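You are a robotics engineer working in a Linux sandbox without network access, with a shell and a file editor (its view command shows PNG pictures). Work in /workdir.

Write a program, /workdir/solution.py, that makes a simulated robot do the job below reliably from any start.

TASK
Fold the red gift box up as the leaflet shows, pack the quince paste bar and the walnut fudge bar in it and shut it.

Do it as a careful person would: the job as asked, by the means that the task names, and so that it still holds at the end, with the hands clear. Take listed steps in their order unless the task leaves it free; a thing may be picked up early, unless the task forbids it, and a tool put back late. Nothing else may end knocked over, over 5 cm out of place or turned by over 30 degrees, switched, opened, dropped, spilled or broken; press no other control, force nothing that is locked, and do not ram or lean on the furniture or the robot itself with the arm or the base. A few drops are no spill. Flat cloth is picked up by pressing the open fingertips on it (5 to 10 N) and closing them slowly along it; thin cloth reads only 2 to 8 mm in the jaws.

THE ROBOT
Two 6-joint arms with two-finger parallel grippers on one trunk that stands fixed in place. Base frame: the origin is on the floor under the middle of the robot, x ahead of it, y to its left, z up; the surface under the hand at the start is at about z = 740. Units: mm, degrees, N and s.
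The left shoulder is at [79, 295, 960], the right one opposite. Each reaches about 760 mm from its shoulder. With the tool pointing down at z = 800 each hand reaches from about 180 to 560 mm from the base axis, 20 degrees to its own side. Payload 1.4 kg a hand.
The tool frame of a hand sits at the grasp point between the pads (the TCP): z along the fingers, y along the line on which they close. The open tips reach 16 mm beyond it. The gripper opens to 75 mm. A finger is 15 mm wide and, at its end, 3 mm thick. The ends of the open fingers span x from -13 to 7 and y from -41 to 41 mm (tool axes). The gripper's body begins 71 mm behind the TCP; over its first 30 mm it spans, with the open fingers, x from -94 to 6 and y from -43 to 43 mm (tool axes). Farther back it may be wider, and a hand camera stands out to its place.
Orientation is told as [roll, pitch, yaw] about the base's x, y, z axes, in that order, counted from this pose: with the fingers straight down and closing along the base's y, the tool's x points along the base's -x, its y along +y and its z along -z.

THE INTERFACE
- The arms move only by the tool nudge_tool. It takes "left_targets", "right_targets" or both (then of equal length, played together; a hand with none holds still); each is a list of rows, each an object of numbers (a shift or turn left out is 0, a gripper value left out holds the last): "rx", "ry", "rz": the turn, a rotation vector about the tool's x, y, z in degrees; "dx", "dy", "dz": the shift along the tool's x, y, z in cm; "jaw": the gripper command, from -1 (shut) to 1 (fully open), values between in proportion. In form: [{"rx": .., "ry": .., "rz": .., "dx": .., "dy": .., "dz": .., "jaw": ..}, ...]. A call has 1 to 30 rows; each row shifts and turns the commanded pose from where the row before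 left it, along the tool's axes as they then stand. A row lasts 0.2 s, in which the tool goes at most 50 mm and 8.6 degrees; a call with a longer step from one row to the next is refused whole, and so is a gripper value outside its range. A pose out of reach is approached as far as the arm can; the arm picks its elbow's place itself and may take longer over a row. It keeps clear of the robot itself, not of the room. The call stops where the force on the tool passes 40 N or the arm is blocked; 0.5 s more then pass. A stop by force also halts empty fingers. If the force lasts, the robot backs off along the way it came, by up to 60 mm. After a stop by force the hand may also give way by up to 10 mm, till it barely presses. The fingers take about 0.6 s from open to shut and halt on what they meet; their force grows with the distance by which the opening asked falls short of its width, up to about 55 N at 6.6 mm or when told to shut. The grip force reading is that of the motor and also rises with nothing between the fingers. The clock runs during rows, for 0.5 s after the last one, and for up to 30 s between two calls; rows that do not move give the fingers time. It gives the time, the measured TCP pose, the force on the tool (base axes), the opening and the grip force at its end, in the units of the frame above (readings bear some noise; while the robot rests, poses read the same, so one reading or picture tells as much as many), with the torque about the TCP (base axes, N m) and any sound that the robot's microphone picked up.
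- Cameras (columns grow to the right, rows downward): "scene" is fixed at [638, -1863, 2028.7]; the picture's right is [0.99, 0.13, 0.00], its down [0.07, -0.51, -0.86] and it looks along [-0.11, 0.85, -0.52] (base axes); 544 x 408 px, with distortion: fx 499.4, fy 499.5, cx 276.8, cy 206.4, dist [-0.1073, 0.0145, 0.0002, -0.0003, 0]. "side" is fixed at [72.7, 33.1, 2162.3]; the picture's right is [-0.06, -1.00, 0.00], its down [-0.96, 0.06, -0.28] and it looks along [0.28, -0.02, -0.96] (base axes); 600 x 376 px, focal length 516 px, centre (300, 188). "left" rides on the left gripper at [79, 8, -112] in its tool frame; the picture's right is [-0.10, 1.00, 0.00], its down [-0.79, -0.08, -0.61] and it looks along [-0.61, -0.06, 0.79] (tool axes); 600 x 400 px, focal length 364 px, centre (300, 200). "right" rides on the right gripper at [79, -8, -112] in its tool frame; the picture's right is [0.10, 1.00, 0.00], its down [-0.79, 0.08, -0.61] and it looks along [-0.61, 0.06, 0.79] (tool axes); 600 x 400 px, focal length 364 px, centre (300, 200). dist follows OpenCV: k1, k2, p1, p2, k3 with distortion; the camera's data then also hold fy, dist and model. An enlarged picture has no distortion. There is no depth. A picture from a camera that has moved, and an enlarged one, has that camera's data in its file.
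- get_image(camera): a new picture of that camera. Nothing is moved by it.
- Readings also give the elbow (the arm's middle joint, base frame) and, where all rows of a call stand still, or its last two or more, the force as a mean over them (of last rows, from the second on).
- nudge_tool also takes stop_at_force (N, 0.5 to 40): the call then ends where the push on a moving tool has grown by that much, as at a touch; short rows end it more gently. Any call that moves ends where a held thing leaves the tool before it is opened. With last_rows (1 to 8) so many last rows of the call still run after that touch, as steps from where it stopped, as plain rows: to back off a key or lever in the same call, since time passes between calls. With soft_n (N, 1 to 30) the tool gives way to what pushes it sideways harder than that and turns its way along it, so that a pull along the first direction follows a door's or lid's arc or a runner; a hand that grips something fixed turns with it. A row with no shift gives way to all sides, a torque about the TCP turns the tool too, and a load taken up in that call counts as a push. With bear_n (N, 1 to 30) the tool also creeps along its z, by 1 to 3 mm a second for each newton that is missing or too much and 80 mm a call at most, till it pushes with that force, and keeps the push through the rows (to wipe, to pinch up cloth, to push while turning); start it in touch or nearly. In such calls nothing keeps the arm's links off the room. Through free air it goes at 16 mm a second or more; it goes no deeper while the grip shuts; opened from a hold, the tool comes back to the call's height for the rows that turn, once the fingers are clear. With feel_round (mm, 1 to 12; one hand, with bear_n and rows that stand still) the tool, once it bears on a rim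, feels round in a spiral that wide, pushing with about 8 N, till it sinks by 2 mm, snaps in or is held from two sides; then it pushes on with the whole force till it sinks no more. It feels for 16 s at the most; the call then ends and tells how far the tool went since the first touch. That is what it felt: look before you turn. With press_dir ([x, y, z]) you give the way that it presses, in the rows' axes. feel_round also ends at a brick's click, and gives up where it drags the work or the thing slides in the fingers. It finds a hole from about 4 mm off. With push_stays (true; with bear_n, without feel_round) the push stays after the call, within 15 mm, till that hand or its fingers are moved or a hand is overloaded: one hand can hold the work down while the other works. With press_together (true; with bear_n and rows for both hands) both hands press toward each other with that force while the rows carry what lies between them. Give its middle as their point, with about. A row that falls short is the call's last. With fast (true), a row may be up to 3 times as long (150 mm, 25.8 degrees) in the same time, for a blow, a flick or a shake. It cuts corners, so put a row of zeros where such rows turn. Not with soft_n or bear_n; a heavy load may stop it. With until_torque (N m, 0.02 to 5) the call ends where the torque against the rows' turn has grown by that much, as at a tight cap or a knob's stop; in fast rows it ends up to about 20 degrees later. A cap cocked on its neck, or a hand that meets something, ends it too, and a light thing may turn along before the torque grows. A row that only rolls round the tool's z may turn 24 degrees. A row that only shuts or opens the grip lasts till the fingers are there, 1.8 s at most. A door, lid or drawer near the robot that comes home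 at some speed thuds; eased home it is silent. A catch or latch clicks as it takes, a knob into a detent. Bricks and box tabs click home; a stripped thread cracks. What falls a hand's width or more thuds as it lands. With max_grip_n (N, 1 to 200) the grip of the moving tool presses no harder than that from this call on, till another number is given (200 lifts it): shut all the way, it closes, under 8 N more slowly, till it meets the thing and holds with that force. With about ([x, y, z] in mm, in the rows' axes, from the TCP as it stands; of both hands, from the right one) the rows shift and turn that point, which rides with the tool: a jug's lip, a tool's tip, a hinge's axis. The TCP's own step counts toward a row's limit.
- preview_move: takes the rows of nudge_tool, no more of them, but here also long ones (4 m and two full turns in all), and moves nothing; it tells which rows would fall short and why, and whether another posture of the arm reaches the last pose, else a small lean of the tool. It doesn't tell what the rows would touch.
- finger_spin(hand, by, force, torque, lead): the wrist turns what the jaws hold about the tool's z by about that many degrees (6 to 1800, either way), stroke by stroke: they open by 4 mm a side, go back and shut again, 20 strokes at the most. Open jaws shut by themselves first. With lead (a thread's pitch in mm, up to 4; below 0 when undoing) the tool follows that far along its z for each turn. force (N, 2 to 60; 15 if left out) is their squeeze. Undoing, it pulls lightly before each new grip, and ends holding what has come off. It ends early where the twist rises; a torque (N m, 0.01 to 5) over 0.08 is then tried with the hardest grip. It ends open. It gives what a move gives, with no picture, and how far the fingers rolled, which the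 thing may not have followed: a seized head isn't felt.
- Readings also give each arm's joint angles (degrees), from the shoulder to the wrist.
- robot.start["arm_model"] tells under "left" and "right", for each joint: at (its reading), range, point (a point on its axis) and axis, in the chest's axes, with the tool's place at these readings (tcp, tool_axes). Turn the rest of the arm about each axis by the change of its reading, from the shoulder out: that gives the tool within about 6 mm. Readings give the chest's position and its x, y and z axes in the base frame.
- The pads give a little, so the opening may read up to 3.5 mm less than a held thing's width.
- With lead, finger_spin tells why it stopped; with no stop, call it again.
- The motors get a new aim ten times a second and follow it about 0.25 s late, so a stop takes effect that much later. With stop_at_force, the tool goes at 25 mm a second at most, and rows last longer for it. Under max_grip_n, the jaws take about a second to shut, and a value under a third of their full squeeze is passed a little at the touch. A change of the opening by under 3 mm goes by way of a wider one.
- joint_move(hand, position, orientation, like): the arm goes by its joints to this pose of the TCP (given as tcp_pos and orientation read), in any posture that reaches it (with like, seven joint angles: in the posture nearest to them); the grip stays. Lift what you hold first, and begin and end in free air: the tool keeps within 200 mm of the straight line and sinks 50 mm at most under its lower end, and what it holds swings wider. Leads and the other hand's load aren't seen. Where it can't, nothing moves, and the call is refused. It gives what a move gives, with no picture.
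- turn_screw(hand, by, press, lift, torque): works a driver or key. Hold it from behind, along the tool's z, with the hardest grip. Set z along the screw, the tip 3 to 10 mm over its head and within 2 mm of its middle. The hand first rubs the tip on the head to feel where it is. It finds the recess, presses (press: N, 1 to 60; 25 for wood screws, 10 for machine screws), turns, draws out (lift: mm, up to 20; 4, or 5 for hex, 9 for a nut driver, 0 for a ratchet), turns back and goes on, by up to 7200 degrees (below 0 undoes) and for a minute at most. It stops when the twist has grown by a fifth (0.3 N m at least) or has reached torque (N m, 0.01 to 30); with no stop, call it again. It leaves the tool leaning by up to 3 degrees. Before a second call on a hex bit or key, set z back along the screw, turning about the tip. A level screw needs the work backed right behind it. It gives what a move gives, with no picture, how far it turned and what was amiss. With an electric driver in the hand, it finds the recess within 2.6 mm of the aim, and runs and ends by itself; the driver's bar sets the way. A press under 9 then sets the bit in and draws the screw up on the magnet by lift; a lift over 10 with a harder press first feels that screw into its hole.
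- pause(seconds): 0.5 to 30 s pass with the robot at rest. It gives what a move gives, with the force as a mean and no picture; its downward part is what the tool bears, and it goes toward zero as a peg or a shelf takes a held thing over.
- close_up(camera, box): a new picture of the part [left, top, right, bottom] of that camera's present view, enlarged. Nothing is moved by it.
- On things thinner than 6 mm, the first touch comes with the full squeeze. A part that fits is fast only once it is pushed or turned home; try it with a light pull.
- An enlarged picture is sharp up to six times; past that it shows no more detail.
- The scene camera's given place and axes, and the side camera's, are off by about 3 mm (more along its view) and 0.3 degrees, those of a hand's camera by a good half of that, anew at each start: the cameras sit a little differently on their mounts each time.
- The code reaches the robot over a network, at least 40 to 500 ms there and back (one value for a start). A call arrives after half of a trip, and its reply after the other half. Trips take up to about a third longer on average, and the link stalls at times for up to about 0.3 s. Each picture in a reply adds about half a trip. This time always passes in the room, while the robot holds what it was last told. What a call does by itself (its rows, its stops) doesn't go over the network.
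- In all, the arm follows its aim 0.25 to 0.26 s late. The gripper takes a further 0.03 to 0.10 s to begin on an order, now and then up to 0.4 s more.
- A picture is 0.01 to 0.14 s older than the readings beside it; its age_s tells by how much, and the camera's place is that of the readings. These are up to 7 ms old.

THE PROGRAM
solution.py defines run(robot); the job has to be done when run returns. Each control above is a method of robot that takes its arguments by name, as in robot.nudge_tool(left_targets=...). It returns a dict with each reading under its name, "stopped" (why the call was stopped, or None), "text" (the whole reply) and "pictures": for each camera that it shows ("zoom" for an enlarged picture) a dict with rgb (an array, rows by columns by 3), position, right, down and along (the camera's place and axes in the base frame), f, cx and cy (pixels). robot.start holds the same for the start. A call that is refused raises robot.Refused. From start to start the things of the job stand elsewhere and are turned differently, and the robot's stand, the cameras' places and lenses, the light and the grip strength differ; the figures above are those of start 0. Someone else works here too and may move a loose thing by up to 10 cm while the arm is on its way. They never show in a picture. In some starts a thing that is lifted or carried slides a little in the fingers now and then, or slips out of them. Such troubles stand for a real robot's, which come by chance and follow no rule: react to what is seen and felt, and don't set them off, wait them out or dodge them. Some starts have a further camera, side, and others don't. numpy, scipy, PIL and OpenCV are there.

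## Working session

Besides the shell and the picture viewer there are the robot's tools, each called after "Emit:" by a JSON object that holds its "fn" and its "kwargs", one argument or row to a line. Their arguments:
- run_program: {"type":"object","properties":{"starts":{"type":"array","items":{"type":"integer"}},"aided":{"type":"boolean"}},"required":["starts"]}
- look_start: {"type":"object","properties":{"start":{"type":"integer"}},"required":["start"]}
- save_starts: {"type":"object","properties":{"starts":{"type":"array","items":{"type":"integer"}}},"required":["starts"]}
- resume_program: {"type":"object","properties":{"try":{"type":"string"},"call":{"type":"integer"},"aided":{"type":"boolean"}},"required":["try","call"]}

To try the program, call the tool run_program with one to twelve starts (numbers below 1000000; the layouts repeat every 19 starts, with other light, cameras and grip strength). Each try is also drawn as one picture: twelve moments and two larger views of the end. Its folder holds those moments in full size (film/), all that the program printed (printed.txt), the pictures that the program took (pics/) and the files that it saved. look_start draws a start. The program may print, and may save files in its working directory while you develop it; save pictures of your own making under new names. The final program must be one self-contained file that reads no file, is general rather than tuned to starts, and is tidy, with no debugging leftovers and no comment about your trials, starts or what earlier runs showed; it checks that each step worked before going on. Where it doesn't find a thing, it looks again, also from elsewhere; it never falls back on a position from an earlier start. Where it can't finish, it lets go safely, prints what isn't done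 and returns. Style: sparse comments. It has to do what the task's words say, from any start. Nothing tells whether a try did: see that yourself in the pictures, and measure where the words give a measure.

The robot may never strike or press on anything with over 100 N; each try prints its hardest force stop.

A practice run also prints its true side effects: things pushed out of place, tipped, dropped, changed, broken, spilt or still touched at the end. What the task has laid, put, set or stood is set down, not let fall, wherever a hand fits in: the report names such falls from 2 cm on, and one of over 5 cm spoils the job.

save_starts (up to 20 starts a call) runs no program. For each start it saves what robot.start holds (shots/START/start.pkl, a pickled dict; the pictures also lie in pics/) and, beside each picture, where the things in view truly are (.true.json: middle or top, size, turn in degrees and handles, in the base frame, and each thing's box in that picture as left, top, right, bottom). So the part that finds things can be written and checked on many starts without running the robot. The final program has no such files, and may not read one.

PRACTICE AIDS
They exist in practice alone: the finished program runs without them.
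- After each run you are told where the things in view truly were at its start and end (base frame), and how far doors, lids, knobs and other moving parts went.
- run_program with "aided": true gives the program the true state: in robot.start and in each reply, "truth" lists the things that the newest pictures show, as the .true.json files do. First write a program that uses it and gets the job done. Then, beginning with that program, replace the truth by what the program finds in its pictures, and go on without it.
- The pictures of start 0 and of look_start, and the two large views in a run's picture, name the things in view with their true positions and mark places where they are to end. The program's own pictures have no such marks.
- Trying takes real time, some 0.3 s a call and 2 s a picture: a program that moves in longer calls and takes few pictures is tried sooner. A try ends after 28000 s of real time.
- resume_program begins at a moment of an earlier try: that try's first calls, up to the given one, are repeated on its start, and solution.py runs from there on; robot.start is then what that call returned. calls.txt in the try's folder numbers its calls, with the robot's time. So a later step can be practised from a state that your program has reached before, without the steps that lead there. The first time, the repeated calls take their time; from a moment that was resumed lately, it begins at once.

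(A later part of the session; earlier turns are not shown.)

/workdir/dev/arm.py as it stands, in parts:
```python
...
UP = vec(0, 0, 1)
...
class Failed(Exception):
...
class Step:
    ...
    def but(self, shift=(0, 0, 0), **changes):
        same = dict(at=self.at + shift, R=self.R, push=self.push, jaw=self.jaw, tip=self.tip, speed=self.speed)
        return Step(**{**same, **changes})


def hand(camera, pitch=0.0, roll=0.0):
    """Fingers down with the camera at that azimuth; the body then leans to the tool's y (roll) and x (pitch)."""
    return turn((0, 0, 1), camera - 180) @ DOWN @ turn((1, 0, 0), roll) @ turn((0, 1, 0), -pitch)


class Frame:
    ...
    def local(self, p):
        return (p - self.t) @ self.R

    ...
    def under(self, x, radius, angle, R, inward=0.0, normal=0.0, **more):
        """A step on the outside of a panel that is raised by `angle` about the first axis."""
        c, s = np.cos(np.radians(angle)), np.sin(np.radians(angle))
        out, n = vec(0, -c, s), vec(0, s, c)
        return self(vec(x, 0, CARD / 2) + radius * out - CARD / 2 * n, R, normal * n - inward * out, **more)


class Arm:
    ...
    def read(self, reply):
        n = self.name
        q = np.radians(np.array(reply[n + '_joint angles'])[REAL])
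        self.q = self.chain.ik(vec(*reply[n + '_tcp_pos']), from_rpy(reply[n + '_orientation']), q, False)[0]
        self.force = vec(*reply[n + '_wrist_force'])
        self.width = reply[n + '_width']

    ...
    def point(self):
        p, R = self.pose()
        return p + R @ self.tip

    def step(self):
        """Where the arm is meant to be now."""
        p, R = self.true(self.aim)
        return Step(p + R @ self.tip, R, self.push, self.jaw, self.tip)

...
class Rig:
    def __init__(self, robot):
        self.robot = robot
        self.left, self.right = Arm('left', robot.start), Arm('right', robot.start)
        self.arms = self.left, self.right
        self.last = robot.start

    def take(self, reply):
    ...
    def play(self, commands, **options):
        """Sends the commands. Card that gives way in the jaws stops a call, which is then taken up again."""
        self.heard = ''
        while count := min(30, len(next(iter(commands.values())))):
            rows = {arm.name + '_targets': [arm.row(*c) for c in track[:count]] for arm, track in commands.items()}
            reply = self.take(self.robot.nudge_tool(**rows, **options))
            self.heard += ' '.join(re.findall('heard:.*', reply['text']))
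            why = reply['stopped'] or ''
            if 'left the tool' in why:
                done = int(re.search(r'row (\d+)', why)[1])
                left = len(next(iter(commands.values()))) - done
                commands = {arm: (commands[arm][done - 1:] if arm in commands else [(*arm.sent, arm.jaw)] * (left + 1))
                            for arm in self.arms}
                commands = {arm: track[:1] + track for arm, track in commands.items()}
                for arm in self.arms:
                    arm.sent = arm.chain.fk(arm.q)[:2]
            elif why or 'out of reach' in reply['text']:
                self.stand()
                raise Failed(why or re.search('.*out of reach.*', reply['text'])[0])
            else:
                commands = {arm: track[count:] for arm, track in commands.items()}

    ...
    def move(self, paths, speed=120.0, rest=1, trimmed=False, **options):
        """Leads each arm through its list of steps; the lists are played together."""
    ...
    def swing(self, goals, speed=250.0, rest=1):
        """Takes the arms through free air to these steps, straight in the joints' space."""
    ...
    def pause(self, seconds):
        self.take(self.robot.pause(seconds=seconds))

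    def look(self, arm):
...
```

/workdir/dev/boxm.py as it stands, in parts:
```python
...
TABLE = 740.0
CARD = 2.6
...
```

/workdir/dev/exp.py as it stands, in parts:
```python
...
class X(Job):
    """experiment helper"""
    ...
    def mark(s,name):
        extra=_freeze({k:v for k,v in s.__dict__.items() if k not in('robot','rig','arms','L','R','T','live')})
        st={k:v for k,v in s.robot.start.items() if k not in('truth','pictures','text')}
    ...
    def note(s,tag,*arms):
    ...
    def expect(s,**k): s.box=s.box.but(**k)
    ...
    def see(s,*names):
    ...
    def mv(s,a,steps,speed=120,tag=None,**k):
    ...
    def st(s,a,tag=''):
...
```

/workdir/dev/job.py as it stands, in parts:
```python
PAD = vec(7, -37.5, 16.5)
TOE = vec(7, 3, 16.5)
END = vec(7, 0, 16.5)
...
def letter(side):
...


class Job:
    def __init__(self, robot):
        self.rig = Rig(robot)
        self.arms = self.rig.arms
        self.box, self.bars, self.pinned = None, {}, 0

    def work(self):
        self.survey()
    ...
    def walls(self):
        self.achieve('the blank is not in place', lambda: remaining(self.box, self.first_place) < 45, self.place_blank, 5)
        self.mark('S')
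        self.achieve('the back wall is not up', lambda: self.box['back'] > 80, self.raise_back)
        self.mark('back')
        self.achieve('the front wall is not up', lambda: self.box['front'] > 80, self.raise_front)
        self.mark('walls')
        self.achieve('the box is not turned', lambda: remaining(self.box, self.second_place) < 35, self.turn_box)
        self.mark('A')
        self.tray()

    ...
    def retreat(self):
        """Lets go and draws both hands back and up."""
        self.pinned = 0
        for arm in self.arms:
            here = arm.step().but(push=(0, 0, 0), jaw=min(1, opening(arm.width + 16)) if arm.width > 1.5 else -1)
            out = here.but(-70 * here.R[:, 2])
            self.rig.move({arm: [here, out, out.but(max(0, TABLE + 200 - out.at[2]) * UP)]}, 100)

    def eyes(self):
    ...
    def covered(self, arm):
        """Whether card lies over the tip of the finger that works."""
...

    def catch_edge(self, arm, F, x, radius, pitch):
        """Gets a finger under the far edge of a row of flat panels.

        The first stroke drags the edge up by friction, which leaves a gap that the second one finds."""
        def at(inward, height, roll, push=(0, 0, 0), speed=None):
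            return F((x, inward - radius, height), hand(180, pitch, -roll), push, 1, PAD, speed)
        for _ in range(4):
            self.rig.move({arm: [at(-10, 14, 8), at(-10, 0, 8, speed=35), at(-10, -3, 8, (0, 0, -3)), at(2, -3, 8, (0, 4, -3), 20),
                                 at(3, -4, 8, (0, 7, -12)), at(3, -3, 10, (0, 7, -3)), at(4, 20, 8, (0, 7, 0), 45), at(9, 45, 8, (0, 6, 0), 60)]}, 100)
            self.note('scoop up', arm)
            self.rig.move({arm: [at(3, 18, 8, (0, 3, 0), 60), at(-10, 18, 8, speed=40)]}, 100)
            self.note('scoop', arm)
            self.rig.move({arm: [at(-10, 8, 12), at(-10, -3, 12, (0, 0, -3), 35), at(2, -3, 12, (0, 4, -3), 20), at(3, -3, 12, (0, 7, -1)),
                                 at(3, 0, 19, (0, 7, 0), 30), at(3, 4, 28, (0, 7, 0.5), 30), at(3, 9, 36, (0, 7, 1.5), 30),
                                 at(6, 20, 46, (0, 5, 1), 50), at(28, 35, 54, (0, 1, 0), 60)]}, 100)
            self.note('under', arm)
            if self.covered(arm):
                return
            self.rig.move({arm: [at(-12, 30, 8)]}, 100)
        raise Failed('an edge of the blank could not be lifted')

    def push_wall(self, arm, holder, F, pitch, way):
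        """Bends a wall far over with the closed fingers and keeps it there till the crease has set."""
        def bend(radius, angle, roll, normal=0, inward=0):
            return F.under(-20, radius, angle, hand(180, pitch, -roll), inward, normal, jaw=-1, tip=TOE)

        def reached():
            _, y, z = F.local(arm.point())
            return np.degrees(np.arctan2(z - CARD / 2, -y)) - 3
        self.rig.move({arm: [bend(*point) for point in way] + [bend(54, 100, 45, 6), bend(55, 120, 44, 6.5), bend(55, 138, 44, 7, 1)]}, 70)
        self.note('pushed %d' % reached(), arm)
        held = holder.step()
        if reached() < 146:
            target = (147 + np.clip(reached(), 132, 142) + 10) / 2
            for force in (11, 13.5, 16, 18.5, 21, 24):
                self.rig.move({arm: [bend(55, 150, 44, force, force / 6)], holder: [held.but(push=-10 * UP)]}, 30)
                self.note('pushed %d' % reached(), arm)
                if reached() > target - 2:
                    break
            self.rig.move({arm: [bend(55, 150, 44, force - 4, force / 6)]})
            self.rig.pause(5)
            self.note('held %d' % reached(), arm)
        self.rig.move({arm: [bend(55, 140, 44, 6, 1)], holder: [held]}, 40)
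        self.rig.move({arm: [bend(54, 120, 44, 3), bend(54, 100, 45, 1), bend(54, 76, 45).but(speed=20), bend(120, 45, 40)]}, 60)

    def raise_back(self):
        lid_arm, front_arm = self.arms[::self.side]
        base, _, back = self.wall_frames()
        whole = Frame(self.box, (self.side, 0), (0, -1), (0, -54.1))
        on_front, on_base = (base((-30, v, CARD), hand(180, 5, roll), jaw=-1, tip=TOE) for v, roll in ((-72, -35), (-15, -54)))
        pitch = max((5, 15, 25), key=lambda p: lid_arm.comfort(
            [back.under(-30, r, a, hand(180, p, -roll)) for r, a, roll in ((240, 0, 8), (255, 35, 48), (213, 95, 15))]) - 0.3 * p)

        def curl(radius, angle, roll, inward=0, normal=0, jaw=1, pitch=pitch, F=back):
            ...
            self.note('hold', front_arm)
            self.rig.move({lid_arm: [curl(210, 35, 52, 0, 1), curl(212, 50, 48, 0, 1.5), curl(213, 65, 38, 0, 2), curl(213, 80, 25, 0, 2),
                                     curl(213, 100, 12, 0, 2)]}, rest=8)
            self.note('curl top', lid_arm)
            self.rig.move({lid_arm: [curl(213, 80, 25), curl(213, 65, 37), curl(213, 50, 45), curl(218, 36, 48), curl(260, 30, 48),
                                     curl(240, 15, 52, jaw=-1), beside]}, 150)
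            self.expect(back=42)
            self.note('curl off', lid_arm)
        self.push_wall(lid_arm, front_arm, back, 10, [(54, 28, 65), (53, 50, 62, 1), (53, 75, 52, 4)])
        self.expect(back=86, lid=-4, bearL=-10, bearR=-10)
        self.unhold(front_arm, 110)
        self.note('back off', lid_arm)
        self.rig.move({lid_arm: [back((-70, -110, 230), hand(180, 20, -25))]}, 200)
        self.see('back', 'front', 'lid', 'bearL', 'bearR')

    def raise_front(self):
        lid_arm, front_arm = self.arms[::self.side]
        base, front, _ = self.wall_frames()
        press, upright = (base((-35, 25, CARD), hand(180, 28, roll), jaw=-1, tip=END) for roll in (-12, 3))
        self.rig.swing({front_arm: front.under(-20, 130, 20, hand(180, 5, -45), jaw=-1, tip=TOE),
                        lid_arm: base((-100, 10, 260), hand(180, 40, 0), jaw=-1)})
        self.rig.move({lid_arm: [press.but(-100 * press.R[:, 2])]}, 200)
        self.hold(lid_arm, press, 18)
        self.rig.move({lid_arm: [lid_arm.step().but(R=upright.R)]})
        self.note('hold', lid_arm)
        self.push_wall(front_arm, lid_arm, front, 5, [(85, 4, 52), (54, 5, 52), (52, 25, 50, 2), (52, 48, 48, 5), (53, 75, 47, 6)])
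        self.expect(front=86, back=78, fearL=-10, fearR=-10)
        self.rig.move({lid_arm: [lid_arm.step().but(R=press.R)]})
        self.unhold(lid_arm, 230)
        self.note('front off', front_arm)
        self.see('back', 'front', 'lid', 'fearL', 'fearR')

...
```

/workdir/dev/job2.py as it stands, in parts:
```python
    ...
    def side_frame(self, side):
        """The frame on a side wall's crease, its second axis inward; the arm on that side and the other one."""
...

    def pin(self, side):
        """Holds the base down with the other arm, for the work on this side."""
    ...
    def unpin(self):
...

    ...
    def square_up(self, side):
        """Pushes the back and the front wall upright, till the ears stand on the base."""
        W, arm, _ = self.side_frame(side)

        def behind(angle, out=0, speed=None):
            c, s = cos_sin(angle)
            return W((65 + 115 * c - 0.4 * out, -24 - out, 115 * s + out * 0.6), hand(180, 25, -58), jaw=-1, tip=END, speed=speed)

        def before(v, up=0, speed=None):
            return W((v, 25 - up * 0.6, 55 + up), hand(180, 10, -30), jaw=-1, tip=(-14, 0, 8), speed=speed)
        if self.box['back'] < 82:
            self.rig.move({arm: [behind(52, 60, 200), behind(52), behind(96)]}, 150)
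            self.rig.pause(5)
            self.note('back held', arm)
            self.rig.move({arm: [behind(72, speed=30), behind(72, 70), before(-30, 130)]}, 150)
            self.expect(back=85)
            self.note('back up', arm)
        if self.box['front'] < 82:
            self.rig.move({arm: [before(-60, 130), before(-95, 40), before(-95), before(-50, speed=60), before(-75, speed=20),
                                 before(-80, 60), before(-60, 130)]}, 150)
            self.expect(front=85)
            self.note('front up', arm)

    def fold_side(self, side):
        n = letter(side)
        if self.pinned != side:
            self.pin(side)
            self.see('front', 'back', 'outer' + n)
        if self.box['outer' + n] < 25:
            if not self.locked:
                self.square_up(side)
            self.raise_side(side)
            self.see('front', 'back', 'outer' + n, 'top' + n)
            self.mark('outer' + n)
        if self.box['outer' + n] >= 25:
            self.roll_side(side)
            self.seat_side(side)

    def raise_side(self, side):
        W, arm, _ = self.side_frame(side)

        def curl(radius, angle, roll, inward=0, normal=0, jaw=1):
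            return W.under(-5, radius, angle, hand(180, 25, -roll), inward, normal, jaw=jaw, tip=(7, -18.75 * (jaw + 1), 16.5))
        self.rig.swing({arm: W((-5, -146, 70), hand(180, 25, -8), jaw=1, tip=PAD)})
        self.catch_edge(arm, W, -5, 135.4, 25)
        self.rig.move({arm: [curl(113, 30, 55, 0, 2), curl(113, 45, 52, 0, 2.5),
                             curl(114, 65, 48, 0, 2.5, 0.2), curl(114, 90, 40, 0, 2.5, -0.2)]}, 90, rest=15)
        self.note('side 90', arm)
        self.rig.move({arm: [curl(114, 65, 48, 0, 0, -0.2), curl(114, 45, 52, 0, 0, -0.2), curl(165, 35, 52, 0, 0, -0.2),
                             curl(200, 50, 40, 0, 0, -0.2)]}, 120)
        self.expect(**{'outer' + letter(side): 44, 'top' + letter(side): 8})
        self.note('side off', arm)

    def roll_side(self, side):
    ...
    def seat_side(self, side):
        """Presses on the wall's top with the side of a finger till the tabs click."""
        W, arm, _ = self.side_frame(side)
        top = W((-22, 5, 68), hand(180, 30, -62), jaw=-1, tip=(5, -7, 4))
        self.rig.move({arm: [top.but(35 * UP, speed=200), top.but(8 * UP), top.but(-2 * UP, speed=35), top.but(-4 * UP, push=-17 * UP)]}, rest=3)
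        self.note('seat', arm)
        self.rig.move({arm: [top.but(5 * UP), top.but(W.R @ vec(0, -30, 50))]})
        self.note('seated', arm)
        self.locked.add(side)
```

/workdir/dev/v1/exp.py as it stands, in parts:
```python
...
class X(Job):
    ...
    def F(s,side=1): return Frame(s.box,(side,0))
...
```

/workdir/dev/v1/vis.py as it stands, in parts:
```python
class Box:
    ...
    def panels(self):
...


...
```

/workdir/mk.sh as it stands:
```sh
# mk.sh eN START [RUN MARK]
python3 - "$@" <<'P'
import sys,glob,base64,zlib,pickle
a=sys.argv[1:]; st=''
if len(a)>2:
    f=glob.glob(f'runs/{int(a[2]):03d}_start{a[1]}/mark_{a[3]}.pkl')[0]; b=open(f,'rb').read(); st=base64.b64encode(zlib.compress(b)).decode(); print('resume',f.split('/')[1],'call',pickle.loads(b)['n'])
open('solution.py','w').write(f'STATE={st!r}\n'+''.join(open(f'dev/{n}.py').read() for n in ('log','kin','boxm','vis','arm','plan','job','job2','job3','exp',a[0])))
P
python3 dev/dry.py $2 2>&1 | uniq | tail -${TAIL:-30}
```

Emit:
{"fn": "resume_program", "kwargs": {
  "try": "076_start0",
  "call": 129,
  "aided": true
}}

```text
start 0: the program ran to its end; ended at 638 s after 109 calls; force stops 0; side effects: none; picture: runs/078_start0/film.png
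truly, at the start (base frame, mm): red gift box middle [435.0, 115.0, 741.0], turned 162.0 degrees; quince paste bar middle [457.0, 444.0, 749.0], turned -89.0 degrees; red gift box inside top [434.0, 111.0, 743.0], turned 162.0 degrees; walnut fudge bar middle [436.0, -278.0, 749.0], turned -136.0 degrees; red gift box right front ear middle [358.0, 230.0, 741.0], turned to -0.0 degrees (shut 90.0, open 0.0); red gift box right wall top middle [286.0, 163.0, 741.0], turned to 0.0 degrees (shut 90.0, open 0.0); red gift box right outer wall middle [320.0, 152.0, 741.0], turned to -0.0 degrees (shut 90.0, open 0.0); red gift box right inner wall middle [252.0, 174.0, 741.0], turned to 0.0 degrees (shut 90.0, open 0.0); red gift box front wall middle [462.0, 197.0, 741.0], turned to 0.0 degrees (shut 90.0, open 0.0); red gift box right back ear middle [305.0, 68.0, 741.0], turned to 0.0 degrees (shut 90.0, open 0.0); red gift box back wall middle [408.0, 33.0, 741.0], turned to -0.0 degrees (shut 90.0, open 0.0); red gift box right lid wing middle [286.0, -17.0, 741.0], turned to 0.0 degrees (shut 90.0, open 0.0); red gift box left front ear middle [565.0, 163.0, 741.0], turned to -0.0 degrees (shut 90.0, open 0.0); red gift box left outer wall middle [550.0, 78.0, 741.0], turned to -0.0 degrees (shut 90.0, open 0.0); red gift box lid middle [382.0, -48.0, 741.0], turned to -0.0 degrees (shut 90.0, open 0.0); red gift box left back ear middle [512.0, 1.0, 741.0], turned to 0.0 degrees (shut 90.0, open 0.0)
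truly, at the end (base frame, mm): red gift box middle [430.0, 5.0, 741.0], turned -87.0 degrees; quince paste bar middle [430.0, -3.0, 752.0], turned 94.0 degrees; red gift box inside top [434.0, 5.0, 743.0], turned -87.0 degrees; walnut fudge bar middle [431.0, 5.0, 771.0], turned -87.0 degrees; red gift box tuck flap middle [557.0, 12.0, 926.0], turned to -1.0 degrees (shut 90.0, open 0.0); red gift box lid middle [526.0, 11.0, 851.0], turned to -0.6 degrees (shut 90.0, open 0.0); red gift box right lid wing middle [532.0, -90.0, 851.0], turned to 0.0 degrees (shut 90.0, open 0.0); red gift box left lid wing middle [520.0, 111.0, 851.0], turned to 0.1 degrees (shut 90.0, open 0.0); red gift box back wall middle [495.0, 9.0, 772.0], turned to 69.0 degrees (shut 90.0, open 0.0); red gift box right inner wall middle [437.0, -111.0, 812.0], turned to 66.3 degrees (shut 90.0, open 0.0); red gift box right back ear middle [478.0, -80.0, 779.0], turned to 83.4 degrees (shut 90.0, open 0.0); red gift box right wall top middle [438.0, -133.0, 787.0], turned to 31.1 degrees (shut 90.0, open 0.0); red gift box left back ear middle [467.0, 94.0, 779.0], turned to 86.3 degrees (shut 90.0, open 0.0); red gift box right front ear middle [400.0, -82.0, 776.0], turned to 90.0 degrees (shut 90.0, open 0.0); red gift box left inner wall middle [423.0, 119.0, 813.0], turned to 66.5 degrees (shut 90.0, open 0.0); red gift box right outer wall middle [437.0, -108.0, 763.0], turned to 40.9 degrees (shut 90.0, open 0.0)
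truly, parts that move: red gift box right front ear turns from 90 (shut) to 0 (open) degrees: -0 at the start, -0 to 90 on the way, 90 at the end; red gift box right wall top turns from 90 (shut) to 0 (open) degrees: 0 at the start, -0.8 to 61 on the way, 31.1 at the end; red gift box right outer wall turns from 90 (shut) to 0 (open) degrees: -0 at the start, -0 to 90.5 on the way, 40.9 at the end; red gift box right inner wall turns from 90 (shut) to 0 (open) degrees: 0 at the start, -1.3 to 124.4 on the way, 66.3 at the end; red gift box front wall turns from 90 (shut) to 0 (open) degrees: 0 at the start, 0 to 89.7 on the way, 81.7 at the end; red gift box right back ear turns from 90 (shut) to 0 (open) degrees: 0 at the start, 0 to 95.7 on the way, 83.4 at the end; red gift box back wall turns from 90 (shut) to 0 (open) degrees: -0 at the start, -0 to 92.5 on the way, 69 at the end; red gift box right lid wing turns from 90 (shut) to 0 (open) degrees: 0 at the start, 0 to 0 on the way, 0 at the end
nerL=67 box 434,2,741 -90 0
bar quince paste bar [457.0, 444.0, 749.0] -89.0
over bar l 208 tip (-438 15 30) err (-4 8 2) F (1 -3 1) w74.6 | fearR=90 topR=31 outerR=41 innerR=66 front=82 bearR=83 outerL=42 tuck=-1.0 topL=30 innerL=67 box 434,2,741 -90 0
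gripped l 210 tip (-439 21 9) err (-3 2 1) F (-1 -1 4) w52.0 | fearR=90 topR=31 outerR=41 innerR=66 front=82 bearR=83 outerL=42 tuck=-1.0 topL=30 innerL=67 box 434,2,741 -90 0
over box l 214 tip (0 -1 91) err (0 3 -1) F (-4 -7 -2) w52.0 | fearR=90 innerR=66 front=82 bearR=83 back=75 fearL=90 outerL=42 bearL=86 innerL=67 box 434,2,741 -90 0
down l 215 tip (3 3 12) err (-3 -1 0) F (-1 -4 3) w52.0 | fearR=90 outerR=41 innerR=66 front=82 bearR=83 back=75 fearL=90 outerL=42 bearL=86 topL=30 innerL=67 box 434,2,741 -90 0
packed l 217 tip (-132 -39 155) err (2 1 0) F (1 5 0) w59.3 | fearR=90 innerR=66 front=82 back=75 fearL=90 outerL=42 bearL=86 tuck=-1.0 topL=30 innerL=67 box 434,2,741 -90 0
see 220 fearR=90 topR=31 outerR=41 innerR=66 bearR=83 fearL=90 outerL=42 tuck=-1.0 topL=30 innerL=67 box 434,2,741 -90 0
bar walnut fudge bar [385.0, -399.0, 749.0] 163.0
over bar r 224 tip (401 -48 32) err (0 -1 0) F (0 -2 0) w74.6 | fearR=90 topR=31 outerR=41 innerR=66 fearL=90 outerL=42 bearL=86 tuck=-1.0 topL=30 innerL=67 box 434,2,741 -90 0
gripped r 226 tip (400 -49 9) err (1 0 1) F (1 0 3) w51.3 | fearR=90 topR=31 outerR=41 innerR=66 fearL=90 outerL=42 bearL=86 tuck=-1.0 topL=30 innerL=67 box 434,2,741 -90 0
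over box r 230 tip (1 0 83) err (-1 2 7) F (-2 3 -2) w51.3 | fearR=90 outerR=41 innerR=66 front=82 bearR=83 back=75 fearL=90 bearL=86 innerL=67 box 434,2,741 -90 0
down r 231 tip (0 2 33) err (0 0 -1) F (0 -3 2) w51.3 | fearR=90 topR=31 outerR=41 innerR=66 front=82 bearR=83 back=75 fearL=90 outerL=42 bearL=86 innerL=67 box 434,2,741 -90 0
packed r 233 tip (133 -42 156) err (-3 4 -1) F (-2 4 0) w59.2 | fearR=90 topR=31 outerR=41 innerR=66 front=82 bearR=83 back=75 fearL=90 tuck=-1.0 innerL=67 box 434,2,741 -90 0
see 236 fearR=90 topR=31 outerR=41 innerR=66 fearL=90 outerL=42 bearL=86 tuck=-1.0 topL=30 innerL=67 box 434,2,741 -90 0
MARK packed 236 t 631.2 real 406
tuck gripped r 238 tip (29 91 188) err (4 -6 -4) F (1 -1 1) w0.3 | fearR=90 topR=31 outerR=41 innerR=66 bearR=83 back=69 lid=-0.6 bearL=86 tuck=-1.0 innerL=66 box 430,5,741 -87 0
Starting over: the tuck is not in the fingers
== NOT DONE the left hand cannot reach [ 341.  223. 1096.] miss 0 q [ 13.   6.  71.  91.  75. -45.] low 414
real time 411.0 calls 238
```

```bash
cd /workdir; sed -E 's/ (wing[LR]|tuck)=-?[0-2]\.[0-9]+//g' $(ls -d runs/* | tail -1)/printed.txt | cut -c1-200 | head -110
```

```text
MARK earsR 130 t 353.1 real 5
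MARK earsL 130 t 353.1 real 5
pin r 133 tip (33 -16 -6) err (1 4 5) F (1 -5 22) w0.0 | fearR=90 front=77 bearR=83 back=65 fearL=93 bearL=86 box 426,0,741 -89 0
see 135 fearR=90 front=77 bearR=83 back=65 fearL=93 bearL=86 box 426,0,741 -89 0
back held l 137 tip (-120 50 98) err (8 3 17) F (-2 4 -6) w0.1 | fearR=90 front=77 bearR=83 back=92 fearL=93 bearL=86 wingL=5 box 426,0,741 -89 0
back up l 138 tip (-142 -37 185) err (1 4 0) F (0 0 -2) w0.1 | fearR=90 front=77 bearR=83 back=74 fearL=93 bearL=86 box 426,0,741 -90 0
front up l 139 tip (-142 -66 187) err (1 3 -2) F (0 -1 -2) w0.1 | fearR=90 front=90 bearR=83 back=74 fearL=93 bearL=86 box 426,0,741 -90 0
scoop up l 141 tip (-186 -14 49) err (-28 4 -4) F (-1 -1 -2) w74.9 | fearR=90 front=90 bearR=83 back=74 fearL=93 outerL=0.8 bearL=86 topL=-0.8 innerL=-0.8 box 427,1,741 -90 0
scoop l 142 tip (-227 -9 19) err (-5 -1 -1) F (2 2 -1) w74.9 | fearR=90 front=90 bearR=83 back=74 fearL=93 outerL=0.8 bearL=86 topL=-0.8 innerL=-0.8 box 427,1,741 -90 0
under l 143 tip (-215 -12 28) err (18 -3 7) F (-8 -1 4) w74.9 | fearR=90 front=90 bearR=83 back=74 fearL=93 bearL=86 topL=12 innerL=12 box 429,-2,741 -91 0
scoop up l 146 tip (-188 -19 48) err (-28 3 -3) F (-1 0 -3) w74.9 | fearR=90 front=90 bearR=83 back=74 fearL=93 bearL=86 box 429,-2,741 -91 0
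scoop l 147 tip (-231 -18 17) err (-5 2 1) F (2 3 -1) w74.9 | fearR=90 front=90 bearR=83 back=74 fearL=93 bearL=86 box 429,-2,741 -91 0
under l 148 tip (-195 -18 35) err (-2 3 0) F (-2 0 2) w74.9 | fearR=90 front=90 bearR=83 back=74 fearL=93 outerL=13 bearL=86 topL=9 innerL=8 box 429,-2,741 -91 0
side 90 l 150 tip (-84 -16 119) err (-7 5 -4) F (-2 -3 -2) w30.4 | fearR=90 front=90 bearR=83 back=74 fearL=93 outerL=87 bearL=88 topL=7 innerL=6 box 429,-2,741 -91 0
side off l 151 tip (-219 -17 156) err (0 1 -2) F (0 -1 -2) w30.4 | fearR=90 front=90 bearR=83 back=74 fearL=93 outerL=45 bearL=86 topL=1.3 innerL=1.4 box 429,-2,741 -91 0
see 153 fearR=90 front=90 bearR=83 back=74 fearL=93 outerL=45 bearL=86 innerL=1.4 box 429,-2,741 -91 0
MARK outerL 153 t 424.8 real 120
roll 0 l 155 tip (-86 -12 115) err (-7 6 -1) F (-1 1 -3) w0.0 | fearR=90 front=90 bearR=83 back=74 fearL=93 outerL=88 bearL=89 topL=3 innerL=2.6 box 430,-2,741 -91 0
roll 115 l 156 tip (-49 -9 43) err (7 3 7) F (-2 -3 2) w75.1 | fearR=90 front=90 bearR=83 back=74 fearL=93 outerL=90 bearL=94 topL=59 innerL=70 box 430,-2,741 -91 0
roll 160 l 157 tip (-64 1 32) err (1 -7 -6) F (3 -1 9) w29.1 | fearR=90 front=90 bearR=83 back=74 fearL=93 outerL=89 bearL=89 topL=50 innerL=101 box 430,0,741 -91 0
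home l 158 tip (-83 0 32) err (0 -7 -6) F (2 4 -1) w8.4 | fearR=90 front=90 bearR=83 back=74 fearL=90 outerL=90 bearL=90 topL=53 innerL=125 box 431,0,741 -91 0
rolled l 159 tip (-84 -33 110) err (2 2 0) F (-1 0 -2) w40.0 | fearR=90 front=90 bearR=83 back=74 fearL=90 outerL=51 bearL=86 topL=30 innerL=67 box 430,1,741 -91 0
seat l 160 tip (-73 -27 66) err (-7 3 -2) F (2 -2 14) w0.1 | fearR=90 front=90 bearR=83 back=75 fearL=90 outerL=48 bearL=102 topL=35 innerL=84 box 431,1,741 -91 0
seated l 161 tip (-111 -31 116) err (0 7 2) F (1 0 -3) w0.1 | fearR=90 front=90 bearR=83 back=75 fearL=90 outerL=41 bearL=86 topL=30 innerL=67 box 431,1,741 -91 0
MARK rollL 161 t 450.4 real 167
pin l 165 tip (-30 -19 -1) err (-1 4 0) F (-2 -5 24) w0.1 | fearR=90 front=86 bearR=83 back=74 fearL=90 outerL=38 bearL=86 topL=35 innerL=83 box 430,1,741 -93 0
see 167 fearR=90 front=86 bearR=83 back=74 fearL=90 outerL=38 bearL=86 topL=35 innerL=83 box 431,1,741 -93 0
scoop up r 169 tip (191 -11 48) err (24 6 -3) F (0 -1 -3) w75.0 | fearR=90 topR=-0.8 outerR=0.8 innerR=-0.8 front=86 bearR=83 back=74 fearL=90 outerL=38 bearL=86 topL=35 innerL=83 box 431,1,741 -93 0
scoop r 170 tip (229 -6 17) err (5 1 1) F (-2 3 -1) w75.0 | fearR=90 topR=-0.8 outerR=0.8 innerR=-0.8 front=86 bearR=83 back=74 fearL=90 outerL=38 bearL=86 topL=35 innerL=83 box 431,1,741 -93 0
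under r 171 tip (213 -8 24) err (-17 -2 11) F (7 -2 4) w75.0 | fearR=90 topR=12 innerR=13 front=86 bearR=83 back=74 fearL=90 outerL=39 bearL=86 topL=35 innerL=83 box 433,2,741 -92 0
scoop up r 174 tip (193 -18 47) err (22 6 -2) F (0 -1 -1) w75.0 | fearR=90 topR=-0.8 outerR=0.8 innerR=-0.8 front=86 bearR=83 back=74 fearL=90 outerL=39 bearL=86 topL=35 innerL=83 box 434,2,741 -92 0
scoop r 175 tip (231 -14 16) err (4 2 2) F (0 3 -1) w75.0 | fearR=90 topR=-0.8 outerR=0.8 innerR=-0.8 front=86 bearR=83 back=74 fearL=90 outerL=39 bearL=86 topL=35 innerL=83 box 434,2,741 -92 0
under r 176 tip (214 -16 25) err (-16 -1 10) F (6 -2 4) w75.0 | fearR=90 topR=12 innerR=13 front=86 bearR=83 back=74 fearL=90 outerL=39 bearL=86 topL=35 innerL=83 box 436,3,741 -91 0
scoop up r 179 tip (209 -20 48) err (7 3 -3) F (5 0 -1) w75.0 | fearR=90 topR=16 outerR=6 innerR=15 front=86 bearR=83 back=74 fearL=90 outerL=40 bearL=86 topL=35 innerL=83 box 436,3,741 -91 0
scoop r 180 tip (229 -18 18) err (6 0 0) F (-1 3 -1) w75.0 | fearR=90 outerR=0.5 innerR=-1.3 front=86 bearR=83 back=74 fearL=90 outerL=40 bearL=86 topL=35 innerL=83 box 436,3,741 -91 0
under r 181 tip (191 -21 35) err (7 4 0) F (0 0 2) w75.0 | fearR=90 topR=2.1 innerR=0.6 front=86 bearR=83 back=74 fearL=90 outerL=40 bearL=86 topL=35 innerL=83 box 436,3,741 -91 0
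scoop up r 184 tip (208 -19 47) err (8 2 -2) F (5 2 0) w75.0 | fearR=90 topR=17 outerR=7 innerR=14 front=86 bearR=83 back=74 fearL=90 outerL=40 bearL=86 topL=35 innerL=83 box 436,3,741 -91 0
scoop r 185 tip (233 -19 16) err (2 1 2) F (-1 3 -1) w75.0 | fearR=90 topR=4 innerR=0.8 front=86 bearR=83 back=74 fearL=90 outerL=40 bearL=86 topL=35 innerL=83 box 436,3,741 -91 0
under r 186 tip (195 -22 32) err (3 6 3) F (1 0 2) w75.0 | fearR=90 topR=11 outerR=13 innerR=8 front=86 bearR=83 back=74 fearL=90 outerL=40 bearL=86 topL=35 innerL=83 box 436,3,741 -91 0
side 90 r 188 tip (84 -18 117) err (7 4 -2) F (1 -2 -1) w29.7 | fearR=90 topR=10 outerR=86 innerR=6 front=86 back=74 fearL=90 outerL=40 bearL=86 topL=35 innerL=83 box 437,3,741 -91 0
side off r 189 tip (219 -19 156) err (1 0 -2) F (-1 2 -2) w29.7 | fearR=90 outerR=44 innerR=1.4 front=86 bearR=84 back=74 fearL=90 outerL=40 bearL=86 topL=35 innerL=83 box 437,3,741 -91 0
see 191 fearR=90 outerR=44 innerR=1.4 front=86 bearR=84 back=74 fearL=90 outerL=40 bearL=86 topL=35 innerL=83 box 437,3,741 -91 0
MARK outerR 191 t 531.8 real 288
roll 0 r 193 tip (86 -10 115) err (7 5 -2) F (0 1 -3) w0.0 | fearR=90 topR=6 outerR=88 innerR=2.8 front=86 bearR=89 back=74 fearL=90 outerL=40 bearL=86 innerL=83 box 437,3,741 -91 0
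roll 115 r 194 tip (51 -9 41) err (-9 4 10) F (3 -3 3) w75.1 | fearR=90 topR=61 outerR=90 innerR=67 front=86 bearR=96 back=75 fearL=90 outerL=40 bearL=86 innerL=83 box 437,3,741 -91 0
roll 160 r 195 tip (66 0 28) err (-1 -5 -3) F (-1 0 7) w28.2 | fearR=90 topR=53 outerR=89 innerR=100 front=86 bearR=89 back=75 fearL=90 outerL=41 bearL=86 topL=35 innerL=83 box 437,2,741 -91 0
home r 197 tip (84 1 30) err (0 -7 -4) F (-3 4 1) w8.6 | fearR=90 topR=54 outerR=90 innerR=124 front=86 bearR=90 back=75 fearL=90 outerL=41 bearL=86 innerL=83 box 438,2,741 -91 0
rolled r 198 tip (85 -33 110) err (-2 2 0) F (1 0 -2) w39.9 | fearR=90 topR=31 outerR=51 innerR=67 front=86 bearR=84 back=76 fearL=90 outerL=41 bearL=86 topL=35 innerL=83 box 438,1,741 -91 0
seat r 199 tip (79 -26 63) err (2 3 1) F (-1 0 13) w0.0 | fearR=90 topR=36 outerR=45 innerR=83 front=86 bearR=90 back=75 fearL=90 outerL=41 bearL=86 topL=35 innerL=83 box 438,1,741 -91 0
seated r 200 tip (112 -30 113) err (-1 6 5) F (0 0 -2) w0.0 | fearR=90 topR=31 outerR=41 innerR=66 front=86 back=76 fearL=90 outerL=41 bearL=86 topL=35 innerL=83 box 438,1,741 -91 0
MARK rollR 200 t 558.3 real 327
see 204 fearR=90 topR=31 outerR=41 innerR=66 fearL=90 outerL=42 bearL=86 topL=30 innerL=67 box 434,2,741 -90 0
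bar quince paste bar [457.0, 444.0, 749.0] -89.0
over bar l 208 tip (-438 15 30) err (-4 8 2) F (1 -3 1) w74.6 | fearR=90 topR=31 outerR=41 innerR=66 front=82 bearR=83 outerL=42 topL=30 innerL=67 box 434,2,741 -90 0
gripped l 210 tip (-439 21 9) err (-3 2 1) F (-1 -1 4) w52.0 | fearR=90 topR=31 outerR=41 innerR=66 front=82 bearR=83 outerL=42 topL=30 innerL=67 box 434,2,741 -90 0
over box l 214 tip (0 -1 91) err (0 3 -1) F (-4 -7 -2) w52.0 | fearR=90 innerR=66 front=82 bearR=83 back=75 fearL=90 outerL=42 bearL=86 innerL=67 box 434,2,741 -90 0
down l 215 tip (3 3 12) err (-3 -1 0) F (-1 -4 3) w52.0 | fearR=90 outerR=41 innerR=66 front=82 bearR=83 back=75 fearL=90 outerL=42 bearL=86 topL=30 innerL=67 box 434,2,741 -90 0
packed l 217 tip (-132 -39 155) err (2 1 0) F (1 5 0) w59.3 | fearR=90 innerR=66 front=82 back=75 fearL=90 outerL=42 bearL=86 topL=30 innerL=67 box 434,2,741 -90 0
see 220 fearR=90 topR=31 outerR=41 innerR=66 bearR=83 fearL=90 outerL=42 topL=30 innerL=67 box 434,2,741 -90 0
bar walnut fudge bar [385.0, -399.0, 749.0] 163.0
over bar r 224 tip (401 -48 32) err (0 -1 0) F (0 -2 0) w74.6 | fearR=90 topR=31 outerR=41 innerR=66 fearL=90 outerL=42 bearL=86 topL=30 innerL=67 box 434,2,741 -90 0
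gripped r 226 tip (400 -49 9) err (1 0 1) F (1 0 3) w51.3 | fearR=90 topR=31 outerR=41 innerR=66 fearL=90 outerL=42 bearL=86 topL=30 innerL=67 box 434,2,741 -90 0
over box r 230 tip (1 0 83) err (-1 2 7) F (-2 3 -2) w51.3 | fearR=90 outerR=41 innerR=66 front=82 bearR=83 back=75 fearL=90 bearL=86 innerL=67 box 434,2,741 -90 0
down r 231 tip (0 2 33) err (0 0 -1) F (0 -3 2) w51.3 | fearR=90 topR=31 outerR=41 innerR=66 front=82 bearR=83 back=75 fearL=90 outerL=42 bearL=86 innerL=67 box 434,2,741 -90 0
packed r 233 tip (133 -42 156) err (-3 4 -1) F (-2 4 0) w59.2 | fearR=90 topR=31 outerR=41 innerR=66 front=82 bearR=83 back=75 fearL=90 innerL=67 box 434,2,741 -90 0
see 236 fearR=90 topR=31 outerR=41 innerR=66 fearL=90 outerL=42 bearL=86 topL=30 innerL=67 box 434,2,741 -90 0
MARK packed 236 t 631.2 real 406
tuck gripped r 238 tip (29 91 188) err (4 -6 -4) F (1 -1 1) w0.3 | fearR=90 topR=31 outerR=41 innerR=66 bearR=83 back=69 lid=-0.6 bearL=86 innerL=66 box 430,5,741 -87 0
Starting over: the tuck is not in the fingers
== NOT DONE the left hand cannot reach [ 341.  223. 1096.] miss 0 q [ 13.   6.  71.  91.  75. -45.] low 414
real time 411.0 calls 238
```

```bash
cd /workdir; cat > dev/e32.py <<'P'
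def go(robot):
    s=X(robot); side=-1
    s.unpin(); s.pin(side)
    W, arm, _ = s.side_frame(side)
    def behind(v, out=0, force=0, speed=None):
        return W((v, 14 - out, 28 + 0.4*out), hand(180, 25, -68), (-force,0,0), jaw=-1, tip=END, speed=speed)
    s.mv(arm,[behind(95, 110,speed=200), behind(95,50), behind(95)],150,'a')
    s.mv(arm,[behind(75,0,1),behind(60,0,3)],60,'b')
    s.rig.pause(1); s.st(arm,'p')
    s.mv(arm,[behind(72)],25,'c')
    s.mv(arm,[behind(85),behind(85,60)],100,'d')
    s.mv(arm,[behind(40,120),W((-30,-53,185),hand(180,10,-30))],150,'e')
    s.rig.look(arm); s.st(arm)
P
HIT=1 sh mk.sh e32 0 76 earsL | tail -12
```

```text
resume 076_start0 call 129
call 137 mv:1419/go touch l/back/fing@2 l/bearL/fing@2
sim time 22.999999999999968
```

Emit:
{"fn": "resume_program", "kwargs": {
  "try": "076_start0",
  "call": 129,
  "aided": true
}}

```text
start 0: the program ran to its end; ended at 374 s after 11 calls; force stops 0; side effects: gift box is still touched; picture: runs/079_start0/film.png
truly, at the start (base frame, mm): red gift box middle [435.0, 115.0, 741.0], turned 162.0 degrees; quince paste bar middle [457.0, 444.0, 749.0], turned -89.0 degrees; red gift box inside top [434.0, 111.0, 743.0], turned 162.0 degrees; walnut fudge bar middle [436.0, -278.0, 749.0], turned -136.0 degrees; red gift box right front ear middle [358.0, 230.0, 741.0], turned to -0.0 degrees (shut 90.0, open 0.0); red gift box right wall top middle [286.0, 163.0, 741.0], turned to 0.0 degrees (shut 90.0, open 0.0); red gift box right outer wall middle [320.0, 152.0, 741.0], turned to -0.0 degrees (shut 90.0, open 0.0); red gift box right inner wall middle [252.0, 174.0, 741.0], turned to 0.0 degrees (shut 90.0, open 0.0); red gift box front wall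 middle [462.0, 197.0, 741.0], turned to 0.0 degrees (shut 90.0, open 0.0); red gift box right back ear middle [305.0, 68.0, 741.0], turned to 0.0 degrees (shut 90.0, open 0.0); red gift box back wall middle [408.0, 33.0, 741.0], turned to -0.0 degrees (shut 90.0, open 0.0); red gift box right lid wing middle [286.0, -17.0, 741.0], turned to 0.0 degrees (shut 90.0, open 0.0); red gift box left front ear middle [565.0, 163.0, 741.0], turned to -0.0 degrees (shut 90.0, open 0.0); red gift box left outer wall middle [550.0, 78.0, 741.0], turned to -0.0 degrees (shut 90.0, open 0.0); red gift box lid middle [382.0, -48.0, 741.0], turned to -0.0 degrees (shut 90.0, open 0.0); red gift box left back ear middle [512.0, 1.0, 741.0], turned to 0.0 degrees (shut 90.0, open 0.0)
truly, at the end (base frame, mm): red gift box middle [426.0, 1.0, 741.0], turned -89.0 degrees; quince paste bar middle [457.0, 444.0, 749.0], turned -89.0 degrees; red gift box inside top [430.0, 1.0, 743.0], turned -89.0 degrees; walnut fudge bar middle [385.0, -399.0, 749.0], turned 163.0 degrees; red gift box right front ear middle [389.0, -85.0, 777.0], turned to 90.0 degrees (shut 90.0, open 0.0); red gift box front wall middle [364.0, 0.0, 773.0], turned to 76.8 degrees (shut 90.0, open 0.0); red gift box right back ear middle [460.0, -87.0, 775.0], turned to 83.4 degrees (shut 90.0, open 0.0); red gift box back wall middle [483.0, 1.0, 774.0], turned to 84.1 degrees (shut 90.0, open 0.0); red gift box right outer wall middle [427.0, -120.0, 742.0], turned to 0.0 degrees (shut 90.0, open 0.0); red gift box right wall top middle [428.0, -156.0, 742.0], turned to -0.0 degrees (shut 90.0, open 0.0); red gift box left front ear middle [387.0, 84.0, 777.0], turned to 92.9 degrees (shut 90.0, open 0.0);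 red gift box lid middle [492.0, 1.0, 858.0], turned to -0.2 degrees (shut 90.0, open 0.0); red gift box left back ear middle [458.0, 87.0, 775.0], turned to 86.5 degrees (shut 90.0, open 0.0); red gift box left lid wing middle [490.0, 102.0, 858.0], turned to 0.0 degrees (shut 90.0, open 0.0); red gift box right lid wing middle [493.0, -100.0, 858.0], turned to 0.0 degrees (shut 90.0, open 0.0); red gift box right inner wall middle [428.0, -192.0, 742.0], turned to -0.0 degrees (shut 90.0, open 0.0)
truly, parts that move: red gift box right front ear turns from 90 (shut) to 0 (open) degrees: -0 at the start, -0 to 90 on the way, 90 at the end; red gift box right wall top turns from 90 (shut) to 0 (open) degrees: 0 at the start, 0 to 0 on the way, -0 at the end; red gift box right outer wall turns from 90 (shut) to 0 (open) degrees: -0 at the start, -0 to -0 on the way, 0 at the end; red gift box right inner wall turns from 90 (shut) to 0 (open) degrees: 0 at the start, 0 to 0 on the way, -0 at the end; red gift box front wall turns from 90 (shut) to 0 (open) degrees: 0 at the start, 0 to 76.8 on the way, 76.8 at the end; red gift box right back ear turns from 90 (shut) to 0 (open) degrees: 0 at the start, 0 to 83.4 on the way, 83.4 at the end; red gift box back wall turns from 90 (shut) to 0 (open) degrees: -0 at the start, -0 to 92.5 on the way, 84.1 at the end; red gift box right lid wing turns from 90 (shut) to 0 (open) degrees: 0 at the start, 0 to 0 on the way, 0 at the end
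pin r 133 tip (33 -16 -6) err (2 4 5) F (1 -4 23) w0.0 | fearR=90 front=77 bearR=83 back=65 fearL=93 bearL=86 box 426,0,741 -89 0
a l 134 tip (-72 98 31) err (-2 -2 -3) F (0 -3 1) w0.0 | fearR=90 front=77 bearR=83 back=65 fearL=93 bearL=86 box 426,0,741 -89 0
b l 135 tip (-77 59 19) err (3 2 9) F (0 6 -6) w0.0 | fearR=90 front=77 bearR=83 back=92 fearL=93 bearL=86 box 426,0,741 -89 0
p l 136 tip (-77 59 19) err (3 2 9) F (-1 6 -5) w0.0 | fearR=90 front=77 bearR=83 back=92 fearL=93 bearL=86 box 426,0,741 -89 0
c l 137 tip (-74 75 27) err (0 -2 1) F (0 -4 3) w0.0 | fearR=90 front=77 bearR=83 back=84 fearL=93 bearL=86 box 426,0,741 -89 0
d l 138 tip (-135 81 44) err (1 5 8) F (0 3 -3) w0.0 | fearR=90 front=77 bearR=83 back=84 fearL=93 bearL=86 box 426,0,741 -89 0
e l 139 tip (-143 -33 186) err (2 4 -1) F (0 0 -1) w0.0 | fearR=90 front=77 bearR=83 back=84 fearL=93 bearL=86 box 426,1,741 -89 0
 l 140 tip (-143 -33 186) err (2 4 -1) F (0 0 -1) w0.0 | fearR=90 front=77 bearR=83 back=84 fearL=93 bearL=86 box 426,1,741 -89 0
real time 50.6 calls 140
```

```bash
cd /workdir; sed -E 's/ (wing[LR]|tuck)=-?[0-2]\.[0-9]+//g' $(ls -d runs/* | tail -1)/printed.txt | cut -c1-200 | head -110
```

```text
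pin r 133 tip (33 -16 -6) err (2 4 5) F (1 -4 23) w0.0 | fearR=90 front=77 bearR=83 back=65 fearL=93 bearL=86 box 426,0,741 -89 0
a l 134 tip (-72 98 31) err (-2 -2 -3) F (0 -3 1) w0.0 | fearR=90 front=77 bearR=83 back=65 fearL=93 bearL=86 box 426,0,741 -89 0
b l 135 tip (-77 59 19) err (3 2 9) F (0 6 -6) w0.0 | fearR=90 front=77 bearR=83 back=92 fearL=93 bearL=86 box 426,0,741 -89 0
p l 136 tip (-77 59 19) err (3 2 9) F (-1 6 -5) w0.0 | fearR=90 front=77 bearR=83 back=92 fearL=93 bearL=86 box 426,0,741 -89 0
c l 137 tip (-74 75 27) err (0 -2 1) F (0 -4 3) w0.0 | fearR=90 front=77 bearR=83 back=84 fearL=93 bearL=86 box 426,0,741 -89 0
d l 138 tip (-135 81 44) err (1 5 8) F (0 3 -3) w0.0 | fearR=90 front=77 bearR=83 back=84 fearL=93 bearL=86 box 426,0,741 -89 0
e l 139 tip (-143 -33 186) err (2 4 -1) F (0 0 -1) w0.0 | fearR=90 front=77 bearR=83 back=84 fearL=93 bearL=86 box 426,1,741 -89 0
 l 140 tip (-143 -33 186) err (2 4 -1) F (0 0 -1) w0.0 | fearR=90 front=77 bearR=83 back=84 fearL=93 bearL=86 box 426,1,741 -89 0
real time 50.6 calls 140
```

```bash
cd /workdir; grep -h -o "heard:.*" runs/0[5-7]*/printed.txt | sort | uniq -c; grep -h "heard" runs/0[5-7]*/printed.txt | cut -c1-60,150-260 | tail; python3 - <<'P'
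s=open('dev/job.py').read()
a=s.index('    def catch_edge'); b=s.index('    def push_wall')
s=s[:a]+'''    def catch_edge(self, arm, F, x, radius, pitch):
        """Gets a finger under the far edge of a row of flat panels.

        The first stroke drags the edge up by friction, which leaves a gap that the second one finds."""
        def at(inward, height, roll, push=(0, 0, 0), speed=None):
            return F((x, inward - radius, height), hand(180, pitch, -roll), push, 1, PAD, speed)

        def engage(roll):
            return [at(-10, 10, roll), at(-10, -3, roll, (0, 0, -3), 35), at(2, -3, roll, (0, 4, -3), 20), at(3, -3, roll, (0, 7.5, -2)),
                    at(3, -2, roll + 2, (0, 7.5, -0.5), 8)]
        for _ in range(4):
            self.rig.move({arm: engage(10) + [at(3, 9, 20, (0, 7.5, 0.5), 30), at(11, 52, 20, (0, 7.5, 0), 60)]}, 100)
            self.note('scoop up', arm)
            self.rig.move({arm: [at(4, 28, 14, (0, 3, 0), 60), at(-10, 26, 12, speed=40)]}, 100)
            self.note('scoop', arm)
            self.rig.move({arm: engage(12) + [at(3, 4, 26, (0, 7, 0.5), 30), at(3, 9, 36, (0, 7, 1.5), 30), at(6, 20, 46, (0, 4, 1), 50),
                                              at(26, 35, 54, speed=60)]}, 100)
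            self.note('under', arm)
            if self.covered(arm):
                return
            self.rig.move({arm: [at(-12, 30, 12)]}, 100)
        raise Failed('an edge of the blank could not be lifted')

'''+s[b:]
a=s.index('    def push_wall'); b=s.index('    def raise_back')
s=s[:a]+'''    def push_wall(self, name, arm, holder, F, pitch, way):
        """Bends a wall far over with the closed fingers and keeps it there till the crease has set."""
        def bend(radius, angle, roll, normal=0, inward=0):
            return F.under(-20, radius, angle, hand(180, pitch, -roll), inward, normal, jaw=-1, tip=TOE)

        def reached():
            _, y, z = F.local(arm.point())
            return np.degrees(np.arctan2(z - CARD / 2, -y)) - 3
        if self.box[name] > 60:
            self.overbend[name] += max(3, 1.3 * (86 - self.box[name]))
        self.rig.move({arm: [bend(*point) for point in way] + [bend(54, 100, 45, 6), bend(55, 120, 44, 6.5), bend(55, 138, 44, 7, 1)]}, 70)
        self.note('pushed %d' % reached(), arm)
        held, force = holder.step(), 7
        target = (self.overbend[name] + np.clip(reached(), 132, 142) + 10) / 2
        while force < 24 and reached() < target - 2:
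            force += 2.5
            self.rig.move({arm: [bend(55, 148, 44, force, force / 6)], holder: [held.but(push=-10 * UP)]}, 30)
            self.note('pushed %d' % reached(), arm)
        self.rig.move({arm: [arm.step().but(push=arm.push * (1 - 3 / force))]})
        self.rig.pause(5)
        self.note('held %d' % reached(), arm)
        self.rig.move({arm: [bend(55, 138, 44, 5, 1)], holder: [held]}, 40)
        self.rig.move({arm: [bend(54, 120, 44, 3), bend(54, 100, 45, 1), bend(54, 76, 45).but(speed=20), bend(120, 45, 40)]}, 60)

'''+s[b:]
s=s.replace("self.push_wall(lid_arm, front_arm, back,","self.push_wall('back', lid_arm, front_arm, back,").replace("self.push_wall(front_arm, lid_arm, front,","self.push_wall('front', front_arm, lid_arm, front,")
s=s.replace("        self.box, self.bars, self.pinned = None, {}, 0\n","        self.box, self.bars, self.pinned = None, {}, 0\n        self.overbend = dict(back=149, front=144)\n")
s=s.replace("lambda: self.box['back'] > 80, self.raise_back","lambda: self.box['back'] > 81, self.raise_back").replace("lambda: self.box['front'] > 80, self.raise_front","lambda: self.box['front'] > 81, self.raise_front")
s=s.replace("""            self.rig.move({arm: [here, out, out.but(max(0, TABLE + 200 - out.at[2]) * UP)]}, 100)
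""","""            for step in here, out, out.but(max(0, TABLE + 200 - out.at[2]) * UP):
                with suppress(Failed):
                    self.rig.move({arm: [step]}, 100, max_grip_n=200)
""")
open('dev/job.py','w').write(s)
s=open('dev/job2.py').read()
a=s.index('        def behind(angle'); b=s.index('        def before(')
s=s[:a]+'''        def behind(v, out=0, force=0, speed=None):
            return W((v, 14 - out, 31 + 0.4 * out), hand(180, 25, -68), (-force, 0, 0), jaw=-1, tip=END, speed=speed)

'''+s[b:]
a=s.index("        if self.box['back'] < 82:"); b=s.index("            self.expect(back=85)")
s=s[:a]+'''        if self.box['back'] < 82:
            self.rig.swing({arm: behind(70, 160)})
            self.rig.move({arm: [behind(98, 60), behind(98), behind(75, 0, 1, 60), behind(61, 0, 2.5, 60)]}, 150, rest=5)
            self.note('back held', arm)
            self.rig.move({arm: [behind(72, speed=25), behind(85), behind(85, 60), behind(40, 120), before(-30, 130)]}, 150)
'''+s[b:]
a=s.index("    def fold_side"); b=s.index("    def raise_side")
s=s[:a]+'''    def fold_side(self, side):
        n = letter(side)
        if self.pinned != side:
            self.pin(side)
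            self.see('front', 'back', 'outer' + n)
        if not self.locked and self.box['outer' + n] < 75:
            self.square_up(side)
        if self.box['outer' + n] < 25:
            self.raise_side(side)
            self.see('front', 'back', 'outer' + n, 'top' + n)
            self.mark('outer' + n)
        self.rig.heard = ''
        if 25 <= self.box['outer' + n] < 75:
            self.roll_side(side)
        if self.box['outer' + n] >= 75:
            self.seat_side(side)
            self.see('front', 'back', 'outer' + n, 'top' + n, 'inner' + n)
        if 'click' in self.rig.heard and self.box['outer' + n] > 80:
            self.locked.add(side)

'''+s[b:]
s=s.replace("""        self.note('seated', arm)
        self.locked.add(side)
""","""        self.note('seated', arm)
""")
open('dev/job2.py','w').write(s)
s=open('dev/arm.py').read()
s=s.replace("        self.heard = ''\n        while","        while").replace("        self.last = robot.start\n","        self.last, self.heard = robot.start, ''\n")
open('dev/arm.py','w').write(s)
P
head -12 dev/kin.py
```

```text
      3 heard: click, click
d16 l 114 tip (-83 -8 23) err (-2 3 3) rot (1 0 1) F (0 -4 2earR=-42 bearR=-16 box 425,-1,741 -91 0 heard: click, click
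seat 12 r 175 tip (81 -18 61) err (2 -4 5) rot (-1 0 1) F (2 topR=80 innerR=99 wingR=89 bearR=90 box 429,-4,741 -91 0 heard: click, click
seat r 157 tip (82 -27 59) err (1 5 5) rot (-1 -1 -1) F (3 -topR=82 innerR=97 bearR=91 box 429,-4,741 -91 0 heard: click, click
import re
from copy import copy

import numpy as np
import cv2
from scipy.ndimage import map_coordinates
from scipy.optimize import least_squares
from scipy.spatial.transform import Rotation

DOWN = np.diag([-1.0, 1.0, -1.0])
REAL = [0, 1, 3, 4, 5, 6]
```

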